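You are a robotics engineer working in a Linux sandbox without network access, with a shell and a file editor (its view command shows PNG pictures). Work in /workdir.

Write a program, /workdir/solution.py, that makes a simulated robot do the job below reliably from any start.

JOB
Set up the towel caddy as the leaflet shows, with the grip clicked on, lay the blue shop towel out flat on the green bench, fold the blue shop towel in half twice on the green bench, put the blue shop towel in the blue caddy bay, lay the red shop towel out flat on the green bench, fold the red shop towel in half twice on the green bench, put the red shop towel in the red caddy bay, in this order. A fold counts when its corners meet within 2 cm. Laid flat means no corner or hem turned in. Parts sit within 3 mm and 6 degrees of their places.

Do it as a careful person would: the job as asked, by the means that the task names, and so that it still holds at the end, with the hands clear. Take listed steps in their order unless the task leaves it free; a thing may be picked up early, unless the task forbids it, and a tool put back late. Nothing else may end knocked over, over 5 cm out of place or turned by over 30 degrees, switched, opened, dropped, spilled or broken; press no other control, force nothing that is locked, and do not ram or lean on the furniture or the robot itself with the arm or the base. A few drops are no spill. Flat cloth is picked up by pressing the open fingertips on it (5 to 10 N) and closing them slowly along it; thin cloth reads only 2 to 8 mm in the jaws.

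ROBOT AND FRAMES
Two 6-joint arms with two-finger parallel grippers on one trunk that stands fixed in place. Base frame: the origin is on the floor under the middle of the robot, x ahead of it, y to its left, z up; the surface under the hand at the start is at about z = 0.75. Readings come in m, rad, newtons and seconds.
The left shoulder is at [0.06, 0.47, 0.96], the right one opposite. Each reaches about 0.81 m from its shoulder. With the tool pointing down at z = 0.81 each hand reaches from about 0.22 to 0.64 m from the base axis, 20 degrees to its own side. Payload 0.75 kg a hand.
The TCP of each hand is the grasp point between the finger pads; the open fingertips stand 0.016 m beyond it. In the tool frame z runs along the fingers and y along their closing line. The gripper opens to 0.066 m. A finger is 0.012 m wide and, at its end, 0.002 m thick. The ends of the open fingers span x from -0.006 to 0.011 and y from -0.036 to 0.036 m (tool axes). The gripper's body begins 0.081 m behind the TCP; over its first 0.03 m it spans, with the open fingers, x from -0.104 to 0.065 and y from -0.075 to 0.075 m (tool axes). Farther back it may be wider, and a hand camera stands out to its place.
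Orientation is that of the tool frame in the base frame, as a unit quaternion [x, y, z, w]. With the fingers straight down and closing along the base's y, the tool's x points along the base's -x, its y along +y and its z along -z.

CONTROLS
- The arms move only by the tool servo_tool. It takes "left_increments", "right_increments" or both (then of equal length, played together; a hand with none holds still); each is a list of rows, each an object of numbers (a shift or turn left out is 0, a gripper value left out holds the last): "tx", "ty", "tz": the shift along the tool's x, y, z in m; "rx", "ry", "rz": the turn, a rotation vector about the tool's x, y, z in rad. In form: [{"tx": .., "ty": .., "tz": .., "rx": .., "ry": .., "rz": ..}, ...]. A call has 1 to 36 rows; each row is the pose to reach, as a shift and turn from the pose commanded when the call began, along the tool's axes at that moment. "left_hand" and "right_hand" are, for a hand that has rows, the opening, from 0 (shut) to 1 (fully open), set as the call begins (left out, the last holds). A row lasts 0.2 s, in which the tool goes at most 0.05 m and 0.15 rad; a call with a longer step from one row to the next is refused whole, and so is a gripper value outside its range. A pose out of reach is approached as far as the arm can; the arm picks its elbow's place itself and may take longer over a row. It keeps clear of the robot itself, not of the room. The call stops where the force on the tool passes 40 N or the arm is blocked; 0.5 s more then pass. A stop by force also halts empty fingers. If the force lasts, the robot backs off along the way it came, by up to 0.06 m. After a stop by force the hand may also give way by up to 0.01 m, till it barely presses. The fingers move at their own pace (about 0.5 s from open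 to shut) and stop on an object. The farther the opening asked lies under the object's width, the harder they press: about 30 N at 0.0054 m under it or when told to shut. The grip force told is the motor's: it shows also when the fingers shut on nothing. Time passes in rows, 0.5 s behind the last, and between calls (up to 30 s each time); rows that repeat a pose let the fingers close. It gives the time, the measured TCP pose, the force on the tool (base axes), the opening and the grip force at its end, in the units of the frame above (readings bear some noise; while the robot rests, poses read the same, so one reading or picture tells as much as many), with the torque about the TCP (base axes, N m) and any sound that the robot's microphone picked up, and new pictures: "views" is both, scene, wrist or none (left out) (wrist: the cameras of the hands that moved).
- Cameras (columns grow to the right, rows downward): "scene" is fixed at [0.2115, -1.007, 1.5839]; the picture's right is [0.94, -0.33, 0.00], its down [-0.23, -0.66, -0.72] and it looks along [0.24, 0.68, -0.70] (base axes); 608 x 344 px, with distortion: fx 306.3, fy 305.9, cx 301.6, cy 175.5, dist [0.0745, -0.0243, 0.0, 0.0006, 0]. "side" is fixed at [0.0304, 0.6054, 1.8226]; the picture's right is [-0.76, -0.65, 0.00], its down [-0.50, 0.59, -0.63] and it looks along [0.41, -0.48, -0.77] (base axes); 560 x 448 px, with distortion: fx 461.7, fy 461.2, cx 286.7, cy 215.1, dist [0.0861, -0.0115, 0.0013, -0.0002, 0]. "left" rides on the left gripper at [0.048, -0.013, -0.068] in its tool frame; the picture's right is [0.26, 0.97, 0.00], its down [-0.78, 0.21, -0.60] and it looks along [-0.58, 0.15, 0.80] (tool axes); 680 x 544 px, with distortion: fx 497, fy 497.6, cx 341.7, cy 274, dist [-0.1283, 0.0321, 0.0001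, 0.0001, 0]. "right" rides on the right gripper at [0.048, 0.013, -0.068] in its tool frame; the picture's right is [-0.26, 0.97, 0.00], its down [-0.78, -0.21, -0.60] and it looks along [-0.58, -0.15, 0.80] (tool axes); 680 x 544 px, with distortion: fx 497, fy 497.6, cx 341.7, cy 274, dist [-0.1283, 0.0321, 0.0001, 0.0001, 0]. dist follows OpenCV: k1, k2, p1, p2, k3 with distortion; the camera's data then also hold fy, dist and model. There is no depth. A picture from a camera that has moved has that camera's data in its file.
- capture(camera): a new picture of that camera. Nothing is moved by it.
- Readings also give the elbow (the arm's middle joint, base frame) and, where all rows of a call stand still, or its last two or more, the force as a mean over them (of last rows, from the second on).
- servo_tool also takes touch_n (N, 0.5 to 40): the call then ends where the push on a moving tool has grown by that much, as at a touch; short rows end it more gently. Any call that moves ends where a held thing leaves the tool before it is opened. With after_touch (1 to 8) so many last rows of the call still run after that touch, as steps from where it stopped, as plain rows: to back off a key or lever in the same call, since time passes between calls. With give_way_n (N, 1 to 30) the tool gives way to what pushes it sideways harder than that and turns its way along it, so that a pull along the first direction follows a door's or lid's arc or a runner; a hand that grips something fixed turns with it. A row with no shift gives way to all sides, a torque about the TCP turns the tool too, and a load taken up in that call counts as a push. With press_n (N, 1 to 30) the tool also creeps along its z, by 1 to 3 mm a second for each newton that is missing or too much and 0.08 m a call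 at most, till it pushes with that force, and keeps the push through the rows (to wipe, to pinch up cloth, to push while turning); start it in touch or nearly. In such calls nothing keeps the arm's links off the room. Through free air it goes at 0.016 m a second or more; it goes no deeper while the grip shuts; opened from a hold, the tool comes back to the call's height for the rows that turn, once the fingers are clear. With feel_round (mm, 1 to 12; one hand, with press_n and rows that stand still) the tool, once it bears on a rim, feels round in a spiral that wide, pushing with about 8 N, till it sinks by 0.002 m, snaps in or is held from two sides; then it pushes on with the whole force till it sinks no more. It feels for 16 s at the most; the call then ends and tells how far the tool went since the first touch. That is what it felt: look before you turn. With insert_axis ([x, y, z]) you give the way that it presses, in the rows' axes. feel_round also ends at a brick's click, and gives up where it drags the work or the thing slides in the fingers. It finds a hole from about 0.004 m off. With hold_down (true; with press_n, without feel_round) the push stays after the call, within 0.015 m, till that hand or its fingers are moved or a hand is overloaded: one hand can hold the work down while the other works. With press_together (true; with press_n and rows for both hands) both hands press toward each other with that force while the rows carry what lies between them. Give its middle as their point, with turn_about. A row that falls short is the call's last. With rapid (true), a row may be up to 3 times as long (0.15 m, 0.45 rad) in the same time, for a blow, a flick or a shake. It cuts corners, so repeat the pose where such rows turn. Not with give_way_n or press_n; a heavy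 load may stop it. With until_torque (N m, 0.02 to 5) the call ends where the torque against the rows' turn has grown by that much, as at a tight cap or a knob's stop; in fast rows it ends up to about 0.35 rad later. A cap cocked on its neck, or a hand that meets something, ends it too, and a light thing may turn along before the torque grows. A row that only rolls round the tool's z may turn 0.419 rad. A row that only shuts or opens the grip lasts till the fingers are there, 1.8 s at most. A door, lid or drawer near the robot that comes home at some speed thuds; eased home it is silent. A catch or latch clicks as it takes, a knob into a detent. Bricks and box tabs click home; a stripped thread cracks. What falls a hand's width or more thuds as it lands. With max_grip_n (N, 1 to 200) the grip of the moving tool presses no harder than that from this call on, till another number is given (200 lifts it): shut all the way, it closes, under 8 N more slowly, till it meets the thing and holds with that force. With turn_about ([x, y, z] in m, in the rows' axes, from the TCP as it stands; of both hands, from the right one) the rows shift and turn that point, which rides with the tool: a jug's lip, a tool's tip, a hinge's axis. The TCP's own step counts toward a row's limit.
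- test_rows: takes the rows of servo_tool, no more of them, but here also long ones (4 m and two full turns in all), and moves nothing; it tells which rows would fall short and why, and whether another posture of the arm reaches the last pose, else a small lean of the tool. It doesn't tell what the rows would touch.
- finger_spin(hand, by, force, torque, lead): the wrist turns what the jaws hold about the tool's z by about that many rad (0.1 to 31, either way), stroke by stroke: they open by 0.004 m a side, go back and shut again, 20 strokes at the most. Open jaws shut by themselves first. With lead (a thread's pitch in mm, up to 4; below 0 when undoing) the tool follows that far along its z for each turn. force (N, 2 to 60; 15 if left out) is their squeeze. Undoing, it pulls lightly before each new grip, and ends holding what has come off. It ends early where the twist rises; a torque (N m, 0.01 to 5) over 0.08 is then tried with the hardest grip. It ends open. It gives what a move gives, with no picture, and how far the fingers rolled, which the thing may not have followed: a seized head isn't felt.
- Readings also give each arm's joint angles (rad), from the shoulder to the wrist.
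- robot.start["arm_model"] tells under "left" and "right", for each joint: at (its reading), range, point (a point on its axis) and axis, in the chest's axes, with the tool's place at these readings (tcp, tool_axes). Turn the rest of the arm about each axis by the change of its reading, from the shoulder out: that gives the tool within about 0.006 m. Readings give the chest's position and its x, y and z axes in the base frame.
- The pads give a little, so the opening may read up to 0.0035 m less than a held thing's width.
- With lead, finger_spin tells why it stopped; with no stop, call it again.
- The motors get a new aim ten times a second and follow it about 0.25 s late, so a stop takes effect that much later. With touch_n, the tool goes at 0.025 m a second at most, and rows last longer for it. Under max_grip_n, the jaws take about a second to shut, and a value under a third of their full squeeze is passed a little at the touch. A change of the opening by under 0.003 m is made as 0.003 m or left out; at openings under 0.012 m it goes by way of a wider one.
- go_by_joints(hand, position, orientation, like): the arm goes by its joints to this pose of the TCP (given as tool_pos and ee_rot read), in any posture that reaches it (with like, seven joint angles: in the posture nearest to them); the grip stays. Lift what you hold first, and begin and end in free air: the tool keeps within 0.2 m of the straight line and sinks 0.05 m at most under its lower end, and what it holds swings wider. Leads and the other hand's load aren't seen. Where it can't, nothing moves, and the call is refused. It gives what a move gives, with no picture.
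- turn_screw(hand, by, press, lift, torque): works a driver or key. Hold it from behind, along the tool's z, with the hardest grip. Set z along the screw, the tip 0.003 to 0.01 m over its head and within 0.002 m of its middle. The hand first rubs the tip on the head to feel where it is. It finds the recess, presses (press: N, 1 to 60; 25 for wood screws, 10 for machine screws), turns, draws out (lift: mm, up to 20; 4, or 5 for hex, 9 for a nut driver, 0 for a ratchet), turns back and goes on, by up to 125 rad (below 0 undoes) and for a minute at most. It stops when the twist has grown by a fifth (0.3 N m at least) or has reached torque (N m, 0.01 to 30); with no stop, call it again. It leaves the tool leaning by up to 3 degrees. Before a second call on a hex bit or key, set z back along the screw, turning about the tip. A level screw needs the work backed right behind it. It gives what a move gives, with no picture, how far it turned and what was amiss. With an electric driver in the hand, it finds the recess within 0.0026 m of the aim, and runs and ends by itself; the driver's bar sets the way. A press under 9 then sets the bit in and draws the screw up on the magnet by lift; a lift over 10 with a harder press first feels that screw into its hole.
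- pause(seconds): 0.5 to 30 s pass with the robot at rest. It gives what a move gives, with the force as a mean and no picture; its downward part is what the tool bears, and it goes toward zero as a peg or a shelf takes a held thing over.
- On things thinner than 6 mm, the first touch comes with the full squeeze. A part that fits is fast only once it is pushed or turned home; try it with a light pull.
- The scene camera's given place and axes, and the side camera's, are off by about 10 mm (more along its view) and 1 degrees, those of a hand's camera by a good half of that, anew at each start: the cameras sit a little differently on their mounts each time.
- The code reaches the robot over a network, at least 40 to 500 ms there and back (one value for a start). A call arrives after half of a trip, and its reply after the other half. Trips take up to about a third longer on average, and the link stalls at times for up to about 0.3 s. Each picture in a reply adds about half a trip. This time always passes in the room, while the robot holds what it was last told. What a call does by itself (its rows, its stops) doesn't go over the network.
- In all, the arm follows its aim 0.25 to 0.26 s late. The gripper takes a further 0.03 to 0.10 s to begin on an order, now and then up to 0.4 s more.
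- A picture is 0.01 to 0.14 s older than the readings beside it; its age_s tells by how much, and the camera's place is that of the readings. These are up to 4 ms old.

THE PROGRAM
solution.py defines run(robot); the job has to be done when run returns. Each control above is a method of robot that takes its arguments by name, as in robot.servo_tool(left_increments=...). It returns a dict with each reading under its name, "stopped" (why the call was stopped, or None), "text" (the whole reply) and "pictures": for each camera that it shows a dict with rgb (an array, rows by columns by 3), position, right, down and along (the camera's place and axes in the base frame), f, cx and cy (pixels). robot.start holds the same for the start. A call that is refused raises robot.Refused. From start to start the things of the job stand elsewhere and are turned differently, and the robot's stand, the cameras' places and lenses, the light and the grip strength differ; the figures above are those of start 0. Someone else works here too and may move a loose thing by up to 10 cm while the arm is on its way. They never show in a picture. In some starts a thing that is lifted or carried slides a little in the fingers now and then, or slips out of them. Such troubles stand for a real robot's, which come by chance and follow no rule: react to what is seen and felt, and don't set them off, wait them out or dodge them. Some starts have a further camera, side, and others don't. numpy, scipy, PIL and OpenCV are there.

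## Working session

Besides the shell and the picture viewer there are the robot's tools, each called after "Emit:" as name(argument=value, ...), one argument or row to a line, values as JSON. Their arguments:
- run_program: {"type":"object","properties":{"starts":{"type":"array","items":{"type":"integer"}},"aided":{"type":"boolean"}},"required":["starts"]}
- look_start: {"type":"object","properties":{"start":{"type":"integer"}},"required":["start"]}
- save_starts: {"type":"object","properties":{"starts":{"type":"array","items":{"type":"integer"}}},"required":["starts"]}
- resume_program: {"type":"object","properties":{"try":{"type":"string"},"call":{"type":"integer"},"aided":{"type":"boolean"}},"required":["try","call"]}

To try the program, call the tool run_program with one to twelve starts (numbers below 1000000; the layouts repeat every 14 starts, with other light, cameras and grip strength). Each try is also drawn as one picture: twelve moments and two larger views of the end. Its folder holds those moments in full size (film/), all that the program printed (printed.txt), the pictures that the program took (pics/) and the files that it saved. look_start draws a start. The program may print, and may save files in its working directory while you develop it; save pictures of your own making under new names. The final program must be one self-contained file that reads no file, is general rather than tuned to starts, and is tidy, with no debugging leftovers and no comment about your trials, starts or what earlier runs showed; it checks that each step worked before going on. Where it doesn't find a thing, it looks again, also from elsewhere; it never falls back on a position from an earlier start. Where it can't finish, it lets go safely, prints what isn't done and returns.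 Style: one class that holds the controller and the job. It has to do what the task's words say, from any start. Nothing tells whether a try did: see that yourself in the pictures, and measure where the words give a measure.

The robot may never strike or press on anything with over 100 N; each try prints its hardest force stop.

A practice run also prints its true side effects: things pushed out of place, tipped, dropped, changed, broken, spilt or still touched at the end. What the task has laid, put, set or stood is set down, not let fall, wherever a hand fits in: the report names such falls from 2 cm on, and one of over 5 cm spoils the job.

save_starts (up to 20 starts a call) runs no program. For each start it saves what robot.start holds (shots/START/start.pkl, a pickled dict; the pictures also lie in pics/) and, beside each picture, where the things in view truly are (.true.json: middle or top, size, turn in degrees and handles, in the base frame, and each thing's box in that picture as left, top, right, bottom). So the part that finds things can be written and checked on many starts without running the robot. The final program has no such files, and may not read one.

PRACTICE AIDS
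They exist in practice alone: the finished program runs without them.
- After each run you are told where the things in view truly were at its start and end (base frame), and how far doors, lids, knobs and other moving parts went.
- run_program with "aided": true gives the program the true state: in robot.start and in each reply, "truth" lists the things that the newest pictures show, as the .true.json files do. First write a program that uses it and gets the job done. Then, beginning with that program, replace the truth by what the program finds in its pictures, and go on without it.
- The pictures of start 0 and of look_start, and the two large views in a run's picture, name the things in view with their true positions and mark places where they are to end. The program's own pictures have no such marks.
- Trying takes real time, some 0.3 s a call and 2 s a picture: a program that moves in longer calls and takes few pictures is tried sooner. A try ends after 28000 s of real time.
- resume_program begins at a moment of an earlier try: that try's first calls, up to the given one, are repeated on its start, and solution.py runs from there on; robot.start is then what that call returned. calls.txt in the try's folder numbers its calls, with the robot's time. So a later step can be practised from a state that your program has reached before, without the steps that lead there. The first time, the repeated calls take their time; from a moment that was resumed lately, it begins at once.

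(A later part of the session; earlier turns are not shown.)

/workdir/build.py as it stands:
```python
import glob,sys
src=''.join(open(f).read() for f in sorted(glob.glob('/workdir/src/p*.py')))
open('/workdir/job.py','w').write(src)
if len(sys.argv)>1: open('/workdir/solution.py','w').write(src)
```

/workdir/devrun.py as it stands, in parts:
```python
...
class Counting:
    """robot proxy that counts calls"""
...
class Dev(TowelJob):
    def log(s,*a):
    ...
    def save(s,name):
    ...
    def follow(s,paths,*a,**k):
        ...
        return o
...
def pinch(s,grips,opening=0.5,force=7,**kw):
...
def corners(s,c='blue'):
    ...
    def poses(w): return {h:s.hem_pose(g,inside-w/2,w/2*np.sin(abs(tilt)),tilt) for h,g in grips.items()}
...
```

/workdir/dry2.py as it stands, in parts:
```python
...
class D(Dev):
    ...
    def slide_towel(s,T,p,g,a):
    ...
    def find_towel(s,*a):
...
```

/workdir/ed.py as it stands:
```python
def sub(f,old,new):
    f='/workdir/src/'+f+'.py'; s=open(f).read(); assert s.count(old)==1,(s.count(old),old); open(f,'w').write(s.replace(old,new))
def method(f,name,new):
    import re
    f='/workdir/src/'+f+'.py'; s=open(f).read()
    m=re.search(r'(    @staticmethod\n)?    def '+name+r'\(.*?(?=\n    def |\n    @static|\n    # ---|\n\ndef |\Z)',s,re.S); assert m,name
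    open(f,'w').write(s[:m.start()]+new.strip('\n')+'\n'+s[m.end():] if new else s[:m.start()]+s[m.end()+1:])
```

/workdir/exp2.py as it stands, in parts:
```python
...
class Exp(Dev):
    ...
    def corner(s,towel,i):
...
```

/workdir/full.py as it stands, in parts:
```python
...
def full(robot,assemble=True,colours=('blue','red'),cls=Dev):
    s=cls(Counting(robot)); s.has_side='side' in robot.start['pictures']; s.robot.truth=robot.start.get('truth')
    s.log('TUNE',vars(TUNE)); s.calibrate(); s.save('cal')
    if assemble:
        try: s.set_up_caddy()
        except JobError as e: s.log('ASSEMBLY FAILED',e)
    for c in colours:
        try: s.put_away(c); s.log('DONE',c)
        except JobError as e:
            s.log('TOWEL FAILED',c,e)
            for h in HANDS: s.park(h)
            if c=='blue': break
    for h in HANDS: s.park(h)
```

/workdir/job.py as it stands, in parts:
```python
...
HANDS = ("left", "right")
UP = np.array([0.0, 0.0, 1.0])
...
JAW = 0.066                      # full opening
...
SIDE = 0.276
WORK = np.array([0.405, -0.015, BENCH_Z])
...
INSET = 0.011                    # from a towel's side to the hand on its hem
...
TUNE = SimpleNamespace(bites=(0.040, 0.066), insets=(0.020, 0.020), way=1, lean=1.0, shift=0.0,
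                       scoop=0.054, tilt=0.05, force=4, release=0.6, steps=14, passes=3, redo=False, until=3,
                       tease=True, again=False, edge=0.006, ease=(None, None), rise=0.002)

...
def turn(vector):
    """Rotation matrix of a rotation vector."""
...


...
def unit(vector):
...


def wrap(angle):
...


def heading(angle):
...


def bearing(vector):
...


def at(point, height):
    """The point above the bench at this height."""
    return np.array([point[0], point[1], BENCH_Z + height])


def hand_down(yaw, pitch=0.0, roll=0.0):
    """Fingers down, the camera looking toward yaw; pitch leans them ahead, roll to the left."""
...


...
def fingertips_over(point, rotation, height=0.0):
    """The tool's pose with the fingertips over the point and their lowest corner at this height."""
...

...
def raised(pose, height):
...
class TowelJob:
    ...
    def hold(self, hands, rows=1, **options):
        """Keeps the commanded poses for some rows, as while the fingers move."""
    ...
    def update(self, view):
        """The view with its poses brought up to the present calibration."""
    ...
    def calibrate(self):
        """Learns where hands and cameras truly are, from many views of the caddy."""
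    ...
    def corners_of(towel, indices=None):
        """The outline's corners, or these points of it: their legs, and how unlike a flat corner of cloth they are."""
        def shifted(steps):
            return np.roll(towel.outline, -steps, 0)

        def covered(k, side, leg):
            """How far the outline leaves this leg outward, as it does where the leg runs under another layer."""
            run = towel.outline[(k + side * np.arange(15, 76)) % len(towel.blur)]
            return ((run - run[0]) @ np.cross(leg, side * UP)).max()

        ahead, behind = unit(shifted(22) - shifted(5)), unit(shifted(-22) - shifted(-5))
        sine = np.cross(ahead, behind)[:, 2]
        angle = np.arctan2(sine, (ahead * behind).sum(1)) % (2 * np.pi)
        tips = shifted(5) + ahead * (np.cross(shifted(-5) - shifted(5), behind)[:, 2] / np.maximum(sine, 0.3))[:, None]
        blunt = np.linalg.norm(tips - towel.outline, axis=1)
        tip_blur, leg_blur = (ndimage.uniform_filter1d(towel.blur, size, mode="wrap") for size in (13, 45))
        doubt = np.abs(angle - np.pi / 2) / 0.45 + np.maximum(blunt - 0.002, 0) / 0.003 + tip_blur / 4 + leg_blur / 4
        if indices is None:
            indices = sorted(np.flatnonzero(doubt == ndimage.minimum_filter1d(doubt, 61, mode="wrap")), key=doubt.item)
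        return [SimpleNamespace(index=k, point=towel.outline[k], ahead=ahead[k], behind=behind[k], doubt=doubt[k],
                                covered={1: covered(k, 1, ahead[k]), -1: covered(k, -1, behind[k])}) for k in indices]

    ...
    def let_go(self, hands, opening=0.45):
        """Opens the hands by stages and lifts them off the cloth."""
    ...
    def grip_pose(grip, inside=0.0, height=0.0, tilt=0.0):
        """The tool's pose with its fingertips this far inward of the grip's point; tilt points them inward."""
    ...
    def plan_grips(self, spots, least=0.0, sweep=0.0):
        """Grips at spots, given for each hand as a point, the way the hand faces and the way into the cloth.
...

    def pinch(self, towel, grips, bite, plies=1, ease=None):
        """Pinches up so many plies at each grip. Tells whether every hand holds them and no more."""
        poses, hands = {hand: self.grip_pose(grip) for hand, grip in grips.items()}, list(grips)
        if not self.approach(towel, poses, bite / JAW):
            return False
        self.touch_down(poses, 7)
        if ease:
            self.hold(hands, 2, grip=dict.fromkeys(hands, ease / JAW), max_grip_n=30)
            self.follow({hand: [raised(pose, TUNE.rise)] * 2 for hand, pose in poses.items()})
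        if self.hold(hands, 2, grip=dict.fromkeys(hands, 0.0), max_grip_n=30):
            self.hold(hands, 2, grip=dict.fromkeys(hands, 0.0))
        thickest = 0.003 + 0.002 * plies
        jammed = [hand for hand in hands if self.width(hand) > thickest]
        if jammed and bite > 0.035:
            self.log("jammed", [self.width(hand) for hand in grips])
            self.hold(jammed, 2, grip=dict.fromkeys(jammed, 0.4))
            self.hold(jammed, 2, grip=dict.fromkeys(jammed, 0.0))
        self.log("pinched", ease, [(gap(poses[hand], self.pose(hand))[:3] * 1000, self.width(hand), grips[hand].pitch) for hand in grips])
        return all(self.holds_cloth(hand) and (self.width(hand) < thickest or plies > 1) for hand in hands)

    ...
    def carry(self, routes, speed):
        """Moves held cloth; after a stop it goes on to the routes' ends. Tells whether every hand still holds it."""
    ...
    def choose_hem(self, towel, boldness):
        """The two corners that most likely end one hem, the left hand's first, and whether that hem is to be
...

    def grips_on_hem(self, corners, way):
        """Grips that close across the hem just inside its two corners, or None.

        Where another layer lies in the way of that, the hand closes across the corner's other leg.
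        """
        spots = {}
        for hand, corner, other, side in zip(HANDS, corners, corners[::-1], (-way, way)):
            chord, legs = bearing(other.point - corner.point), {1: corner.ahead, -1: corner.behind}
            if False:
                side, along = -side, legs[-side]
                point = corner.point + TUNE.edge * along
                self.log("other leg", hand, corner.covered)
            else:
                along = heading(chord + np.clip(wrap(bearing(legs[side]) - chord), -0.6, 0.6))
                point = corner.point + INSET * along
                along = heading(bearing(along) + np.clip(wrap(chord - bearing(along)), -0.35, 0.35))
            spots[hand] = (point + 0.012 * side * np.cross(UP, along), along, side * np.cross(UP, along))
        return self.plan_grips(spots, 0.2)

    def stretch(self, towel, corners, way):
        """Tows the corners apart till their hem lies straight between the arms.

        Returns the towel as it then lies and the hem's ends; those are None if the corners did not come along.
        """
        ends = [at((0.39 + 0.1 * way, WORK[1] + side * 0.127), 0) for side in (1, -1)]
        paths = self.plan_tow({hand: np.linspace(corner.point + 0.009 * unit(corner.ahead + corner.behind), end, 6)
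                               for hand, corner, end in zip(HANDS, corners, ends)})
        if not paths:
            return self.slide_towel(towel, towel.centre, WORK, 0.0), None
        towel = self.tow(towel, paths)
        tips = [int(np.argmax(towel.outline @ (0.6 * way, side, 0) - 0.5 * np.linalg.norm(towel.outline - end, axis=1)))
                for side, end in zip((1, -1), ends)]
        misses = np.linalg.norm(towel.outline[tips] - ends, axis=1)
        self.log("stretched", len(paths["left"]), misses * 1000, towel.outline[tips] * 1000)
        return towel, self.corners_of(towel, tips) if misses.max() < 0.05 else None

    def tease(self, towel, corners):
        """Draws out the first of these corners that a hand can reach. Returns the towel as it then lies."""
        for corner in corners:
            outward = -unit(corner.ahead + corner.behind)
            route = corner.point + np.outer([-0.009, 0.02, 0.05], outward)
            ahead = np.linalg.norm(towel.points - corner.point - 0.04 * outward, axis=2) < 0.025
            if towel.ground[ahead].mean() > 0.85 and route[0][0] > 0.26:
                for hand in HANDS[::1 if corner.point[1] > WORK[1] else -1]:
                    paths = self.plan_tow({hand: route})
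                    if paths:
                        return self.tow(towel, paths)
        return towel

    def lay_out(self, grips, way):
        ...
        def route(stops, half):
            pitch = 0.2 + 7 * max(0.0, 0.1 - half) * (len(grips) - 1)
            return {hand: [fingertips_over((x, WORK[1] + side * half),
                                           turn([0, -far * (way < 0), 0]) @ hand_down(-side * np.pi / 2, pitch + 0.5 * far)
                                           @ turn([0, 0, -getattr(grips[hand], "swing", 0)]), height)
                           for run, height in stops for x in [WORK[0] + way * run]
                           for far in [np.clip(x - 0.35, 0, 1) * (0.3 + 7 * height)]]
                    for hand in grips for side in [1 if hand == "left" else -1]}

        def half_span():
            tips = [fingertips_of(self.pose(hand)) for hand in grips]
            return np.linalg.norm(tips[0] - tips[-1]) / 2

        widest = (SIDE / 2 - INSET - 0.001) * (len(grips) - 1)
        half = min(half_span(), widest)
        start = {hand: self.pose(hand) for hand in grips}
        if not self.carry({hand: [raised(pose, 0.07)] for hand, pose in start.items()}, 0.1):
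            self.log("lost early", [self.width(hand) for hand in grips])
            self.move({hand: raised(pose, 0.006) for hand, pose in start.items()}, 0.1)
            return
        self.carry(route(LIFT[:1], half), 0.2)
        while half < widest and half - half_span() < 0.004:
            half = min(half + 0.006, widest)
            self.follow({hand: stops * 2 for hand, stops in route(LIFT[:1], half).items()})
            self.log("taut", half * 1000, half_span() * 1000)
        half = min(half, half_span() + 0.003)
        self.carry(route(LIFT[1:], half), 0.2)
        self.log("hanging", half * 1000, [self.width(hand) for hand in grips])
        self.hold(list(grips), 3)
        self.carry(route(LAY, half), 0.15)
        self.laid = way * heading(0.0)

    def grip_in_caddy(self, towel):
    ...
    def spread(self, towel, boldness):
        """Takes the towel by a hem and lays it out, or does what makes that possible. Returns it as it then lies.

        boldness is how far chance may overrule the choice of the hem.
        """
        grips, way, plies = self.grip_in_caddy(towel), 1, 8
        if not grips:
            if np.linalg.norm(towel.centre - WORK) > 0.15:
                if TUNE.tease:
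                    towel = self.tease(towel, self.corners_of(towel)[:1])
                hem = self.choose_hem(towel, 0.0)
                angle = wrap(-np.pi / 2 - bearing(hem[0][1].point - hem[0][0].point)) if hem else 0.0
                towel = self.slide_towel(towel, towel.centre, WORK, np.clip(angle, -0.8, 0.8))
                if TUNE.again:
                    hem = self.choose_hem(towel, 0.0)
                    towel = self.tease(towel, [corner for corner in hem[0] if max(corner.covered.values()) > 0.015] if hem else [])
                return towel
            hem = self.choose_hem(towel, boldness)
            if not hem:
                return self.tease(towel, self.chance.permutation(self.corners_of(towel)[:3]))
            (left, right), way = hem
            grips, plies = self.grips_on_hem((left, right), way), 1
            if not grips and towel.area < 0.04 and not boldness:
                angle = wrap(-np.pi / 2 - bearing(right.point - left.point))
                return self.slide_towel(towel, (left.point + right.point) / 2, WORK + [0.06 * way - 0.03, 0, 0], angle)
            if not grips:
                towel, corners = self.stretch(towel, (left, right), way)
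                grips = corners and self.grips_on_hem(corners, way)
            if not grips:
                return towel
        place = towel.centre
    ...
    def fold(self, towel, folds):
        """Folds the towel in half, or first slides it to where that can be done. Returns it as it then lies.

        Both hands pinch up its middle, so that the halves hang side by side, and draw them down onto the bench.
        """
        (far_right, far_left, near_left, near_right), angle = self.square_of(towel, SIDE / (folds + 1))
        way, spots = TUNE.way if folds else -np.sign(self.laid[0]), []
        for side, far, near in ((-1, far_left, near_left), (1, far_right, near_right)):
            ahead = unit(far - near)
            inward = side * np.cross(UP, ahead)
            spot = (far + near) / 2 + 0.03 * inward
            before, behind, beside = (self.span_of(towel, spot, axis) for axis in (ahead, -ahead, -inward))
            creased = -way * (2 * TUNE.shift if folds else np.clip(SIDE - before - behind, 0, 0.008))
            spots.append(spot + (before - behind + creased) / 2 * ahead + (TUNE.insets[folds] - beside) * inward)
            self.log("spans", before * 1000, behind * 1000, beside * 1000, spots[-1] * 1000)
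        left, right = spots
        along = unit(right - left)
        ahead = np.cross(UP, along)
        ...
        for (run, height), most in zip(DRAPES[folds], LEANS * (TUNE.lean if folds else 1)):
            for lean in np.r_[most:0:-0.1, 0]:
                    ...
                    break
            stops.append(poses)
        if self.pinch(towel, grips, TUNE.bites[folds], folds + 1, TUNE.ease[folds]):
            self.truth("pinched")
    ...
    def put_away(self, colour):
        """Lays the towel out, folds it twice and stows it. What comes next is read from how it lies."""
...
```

```bash
cd /workdir
python3 - <<'E'
from ed import *
sub('p7_towel','''    def pinch(self, towel, grips, bite, plies=1, ease=None):''','''    def pinch(self, towel, grips, bite, plies=1):''')
sub('p7_towel','''        if ease:
            self.hold(hands, 2, grip=dict.fromkeys(hands, ease / JAW), max_grip_n=30)
            self.follow({hand: [raised(pose, TUNE.rise)] * 2 for hand, pose in poses.items()})
''','')
sub('p7_towel','self.log("pinched", ease, ','self.log("pinched", ')
sub('p7_towel','folds + 1, TUNE.ease[folds]):','folds + 1):')
sub('p0_head','tease=True, again=False, edge=0.006, ease=(None, None), rise=0.002)','edge=0.005, direct=False, inset=0.011, flip=1)')
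method('p7_towel','grips_on_hem','''
    @staticmethod
    def spot_on_hem(corner, other, side):
        """Where fingers close across the hem just inside a corner: the point, the way along the hem and the way
        into the cloth. side tells which of the corner's legs leads to the other corner.

        A corner that is folded under the rest shows that hem as its other leg.
        """
        chord = bearing(other.point - corner.point)
        if corner.covered[side] > 0.015:
            along = corner.legs[-side]
            inward = -side * np.cross(UP, along)
            return corner.point + TUNE.edge * along + 0.009 * inward, along, inward
        along = heading(chord + np.clip(wrap(bearing(corner.legs[side]) - chord), -0.6, 0.6))
        point = corner.point + TUNE.inset * along
        along = heading(bearing(along) + np.clip(wrap(chord - bearing(along)), -0.35, 0.35))
        inward = side * np.cross(UP, along)
        return point + 0.012 * inward, along, inward

    def grips_on_hem(self, corners, way):
        """Grips at both ends of a hem, or None."""
        return self.plan_grips({hand: self.spot_on_hem(corner, other, side) for hand, corner, other, side
                                in zip(HANDS, corners, corners[::-1], (-way, way))}, 0.2)

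    def unfold_corner(self, towel, hand, corner, other, side):
        """Draws out a corner that is folded under the rest, till its hem runs straight to the other corner."""
        grips = self.plan_grips({hand: self.spot_on_hem(corner, other, side)})
        if not grips:
            return towel
        outward = unit(corner.point - other.point)
        if self.pinch(towel, grips, 0.031):
            end, facing = other.point + (SIDE - 0.012) * outward, hand_down(bearing(-outward), 0.2)
            self.carry({hand: [self.grip_pose(grips[hand], 0, 0.06)] + [fingertips_over(end - run * outward, facing, height)
                               for run, height in ((0.07, TUNE.lift), (0.03, 0.05), (0.0, 0.006))]}, 0.12)
        self.let_go([hand])
        return self.find_towel(towel.colour, towel.centre)
''')
sub('p0_head','flip=1)','flip=1, lift=0.10)')
sub('p6_towel_vision','''ahead=ahead[k], behind=behind[k], doubt=doubt[k],
''','''legs={1: ahead[k], -1: behind[k]}, doubt=doubt[k],
                                inward=unit(ahead[k] + behind[k]),
''')
sub('p7_towel','0.009 * unit(corner.ahead + corner.behind), end, 6)','0.009 * corner.inward, end, 6)')
sub('p7_towel','''            outward = -unit(corner.ahead + corner.behind)
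            route = corner.point + np.outer([-0.009, 0.02, 0.05], outward)
            ahead = np.linalg.norm(towel.points - corner.point - 0.04 * outward, axis=2) < 0.025''','''            route = corner.point + np.outer([0.009, -0.02, -0.05], corner.inward)
            ahead = np.linalg.norm(towel.points - corner.point + 0.04 * corner.inward, axis=2) < 0.025''')
sub('p7_towel','''                if TUNE.tease:
                    towel = self.tease(towel, self.corners_of(towel)[:1])
                hem = self.choose_hem(towel, 0.0)
                angle = wrap(-np.pi / 2 - bearing(hem[0][1].point - hem[0][0].point)) if hem else 0.0
                towel = self.slide_towel(towel, towel.centre, WORK, np.clip(angle, -0.8, 0.8))
                if TUNE.again:
                    hem = self.choose_hem(towel, 0.0)
                    towel = self.tease(towel, [corner for corner in hem[0] if max(corner.covered.values()) > 0.015] if hem else [])
                return towel
''','''                hem = self.choose_hem(towel, 0.0)
                angle = wrap(-np.pi / 2 - bearing(hem[0][1].point - hem[0][0].point)) if hem else 0.0
                towel = self.tease(towel, self.corners_of(towel)[:1])
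                return self.slide_towel(towel, towel.centre, WORK - [0.015, 0, 0], np.clip(angle, -1.15, 1.15))
''')
sub('p7_towel','''            grips, plies = self.grips_on_hem((left, right), way), 1
''','''            for hand, corner, other, side in zip(HANDS, (left, right), (right, left), (-way, way)):
                if corner.covered[side] > 0.015 and not TUNE.direct:
                    return self.unfold_corner(towel, hand, corner, other, side)
            grips, plies = self.grips_on_hem((left, right), way), 1
''')
sub('p7_towel','''                                           @ turn([0, 0, -getattr(grips[hand], "swing", 0)]), height)''','''                                           , height)''')
sub('p7_towel','''pitch + 0.5 * far)
                                           , height)''','''pitch + 0.5 * far),
                                           height)''')
sub('p7_towel','widest = (SIDE / 2 - INSET - 0.001)','widest = (SIDE / 2 - TUNE.inset - 0.001)')
sub('p7_towel','''        way, spots = TUNE.way if folds else -np.sign(self.laid[0]), []
''','''        way, spots = TUNE.way if folds else -np.sign(self.laid[0]), []
        if folds and self.laid @ heading(-angle) < 0:
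            return self.slide_towel(towel, towel.centre, WORK, wrap(angle + np.pi))
''')
sub('p7_towel','''            self.laid = way * heading(0.0)
            place = (start''','''            skew = (far_left + far_right - near_left - near_right) @ along
            self.log("skew", skew * 500)
            self.laid = way * heading(0.0 if folds else np.pi / 2 * np.sign(skew) * TUNE.flip)
            place = (start''')
E
grep -n "ahead\b.*corner\|corner.ahead\|\.behind\|c\.ahead" src/*.py devrun.py | head; python3 build.py; cat dry2.py | head -60
```

```text
src/p7_towel.py:236:            ahead = np.linalg.norm(towel.points - corner.point + 0.04 * corner.inward, axis=2) < 0.025
"""kinematic dry run of the cloth code with a drawn towel"""
import sys,os,pickle,json,shutil; sys.path.insert(0,'/workdir')
src=open('/workdir/dry.py').read().split("shutil.rmtree")[0]; ARGS=sys.argv[1:]; sys.argv=sys.argv[:1]; exec(src)
from devrun import *
for a in ARGS: exec(a)
class Dry2(Dry):
    def capture(s,camera):
        o=super().capture(camera); p=o['pictures'][camera]; o['truth']=None
        v=SimpleNamespace(lens=np.array([[p['f'],0,p['cx']],[0,p['fy'],p['cy']],[0,0,1]]),dist=np.array(p['dist']))
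        im=np.zeros((544,680,3),np.uint8); im[:]=(105,120,93)
        P=np.concatenate([np.linspace(a,b,20) for a,b in zip(s.poly,np.roll(s.poly,-1,0))])
        cv2.fillPoly(im,[np.clip(project(v,TowelJob.read_camera(p),P)*16,-50000,50000).astype(np.int32)],(55,90,128),cv2.LINE_AA,4); p['rgb']=im; return o
def sq(x0,x1,y0,y1): return np.array([[x1,y0,.751],[x1,y1,.751],[x0,y1,.751],[x0,y0,.751]])
class D(Dev):
    def truth(s,tag):
        if tag=='hanging':
            w=np.ptp(R.poly[:,1])/2; s.pending=sq(.37,.50,-.015-w,-.015+w) if w<.1 else sq(.27,.40,-.015-w,-.015+w)
        if tag=='in bay': R.poly=(sq(-.17,-.03,-.07,.07)-[0,0,.75])@s.caddy[1].T+s.caddy[0]
    def slide_towel(s,T,p,g,a):
        s.pending=(R.poly-p)@turn(a*UP).T+g; return super().slide_towel(T,p,g,a)
    def find_towel(s,*a):
        R.poly=s.__dict__.pop('pending',R.poly); return super().find_towel(*a)
    def lay_out(s,h,w):
        super().lay_out(h,w); R.poly=sq(.29,.56,-.152,.122) if len(h)==2 else np.array([[.54,0,.751],[.3,.08,.751],[.2,-.02,.751],[.3,-.08,.751]])
    def mark(s,x): pass
    def survey(s,P): return [s.view_caddy(*p) or print('NO VIEW',p) for p in P]
    def track_caddy(s,v): return True
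shutil.rmtree('/tmp/dry',ignore_errors=True); os.makedirs('/tmp/dry'); os.chdir('/tmp/dry')
for poly in ([[.38,.222],[.33,.25],[.31,.33],[.265,.32],[.27,.19],[.245,.17],[.245,.111],[.3,.111],[.35,.16]],):
    R=Dry2(); R.poly=np.c_[poly,np.full(len(poly),.751)]; s=D(Counting(R))
    for a in s.arms.values(): a.gains=np.ones(3,np.float32)
    try:
        s.caddy=(at((.417,-.388),0),turn([0,0,.07])); s.put_away('blue')
    except Exception: s.log(traceback.format_exc())
print(''.join(l[:200].rstrip()+'\n' for l in open('log.txt') if 'MISS' not in l and 'unmoved' not in l and '~^' not in l))
```

```bash
cd /workdir; timeout 500 python3 dry2.py | grep -vE "taut|SEEN|spans" | cut -c1-150 | tail -32
cat > solution.py <<'E'
import sys; sys.path.insert(0,'/workdir')
from full import *
class D(Dev):
    def is_stowed(s,c): return True
@guarded
def run(robot):
    i=K%12
    s=D(Counting(robot)); s.has_side='side' in robot.start['pictures']; s.robot.truth=robot.start.get('truth')
    vars(TUNE).update(passes=4,steps=14,direct=i%3==0,lift=(.10,.15)[i//6])
    s.log('TUNE',vars(TUNE),'red inset',(.011,.018)[i%2]); s.calibrate(); s.save('cal')
    for c in ('blue','red'):
        TUNE.until=3 if c=='blue' else 2
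        TUNE.inset=.011 if c=='blue' else (.011,.018)[i%2]
        try: s.put_away(c); s.log('DONE',c)
        except JobError as e:
            s.log('TOWEL FAILED',c,e)
            if c=='blue': b=s.find_towel('blue'); s.slide_towel(b,b.centre,at((.62,-.25),0),0.0)
E
```

```text
[13 14s] STATE blue None
[13 14s] pairs [[0.352, [0.309, 0.329], [0.246, 0.111]], [0.579, [0.379, 0.222], [0.246, 0.111]], [0.71, [0.266, 0.32], [0.246, 0.111]]]
[21 23s] slide left 13 16.1 0.0 0.0
[31 39s] STATE blue None
[31 39s] pairs [[0.329, [0.364, 0.104], [0.363, -0.124]], [0.46, [0.459, 0.0205], [0.363, -0.124]], [0.748, [0.325, 0.0835], [0.363, -0.124]]]
[39 49s] pinched [[[-6.1, 5.3, -12.8], 0.002, 0.2], [[-6.5, -5.2, -12.4], 0.002, 0.2]]
[46 59s] hanging 126.0 [0.002, 0.002]
[59 79s] STATE blue 0
[59 79s] smooth [0.35, 0.2]
[72 94s] swept [[[2.6, -3.7, 12.4], 0.064], [[2.3, 4.0, 11.8], 0.064]]
[81 105s] STATE blue 0
[81 105s] smooth [0.35, 0.35]
[94 120s] swept [[[1.3, 0.859, -0.79], 0.064], [[1.4, -0.779, -0.868], 0.064]]
[103 132s] STATE blue 0
[111 142s] pinched [[[-7.2, 5.2, -14.3], 0.002, 0.35], [[-7.3, -4.7, -13.5], 0.002, 0.35]]
[116 152s] widths [0.002, 0.002]
[116 152s] skew 0.44
[135 177s] STATE blue 1
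[141 184s] slide left 13 -89.8 0.012 0.0146
[151 200s] STATE blue 1
[159 210s] pinched [[[-3.1, 2.2, -12.3], 0.002, 0.55], [[-2.7, -2.0, -11.7], 0.002, 0.6]]
[164 220s] widths [0.002, 0.002]
[164 220s] skew 0.258
[175 235s] STATE blue 2
[178 239s] stage -1.5 [133.5, 155.5, 0.0] True
[184 246s] slide right 13 -85.7 0.012 0.015
[192 258s] STATE blue 2
[194 260s] stage -0.00826 [-0.0029, 0.0496, 0.0] True
[205 272s] swept [[[5.1, 6.8, 12.0], 0.002]]
[207 279s] width 0.002
```

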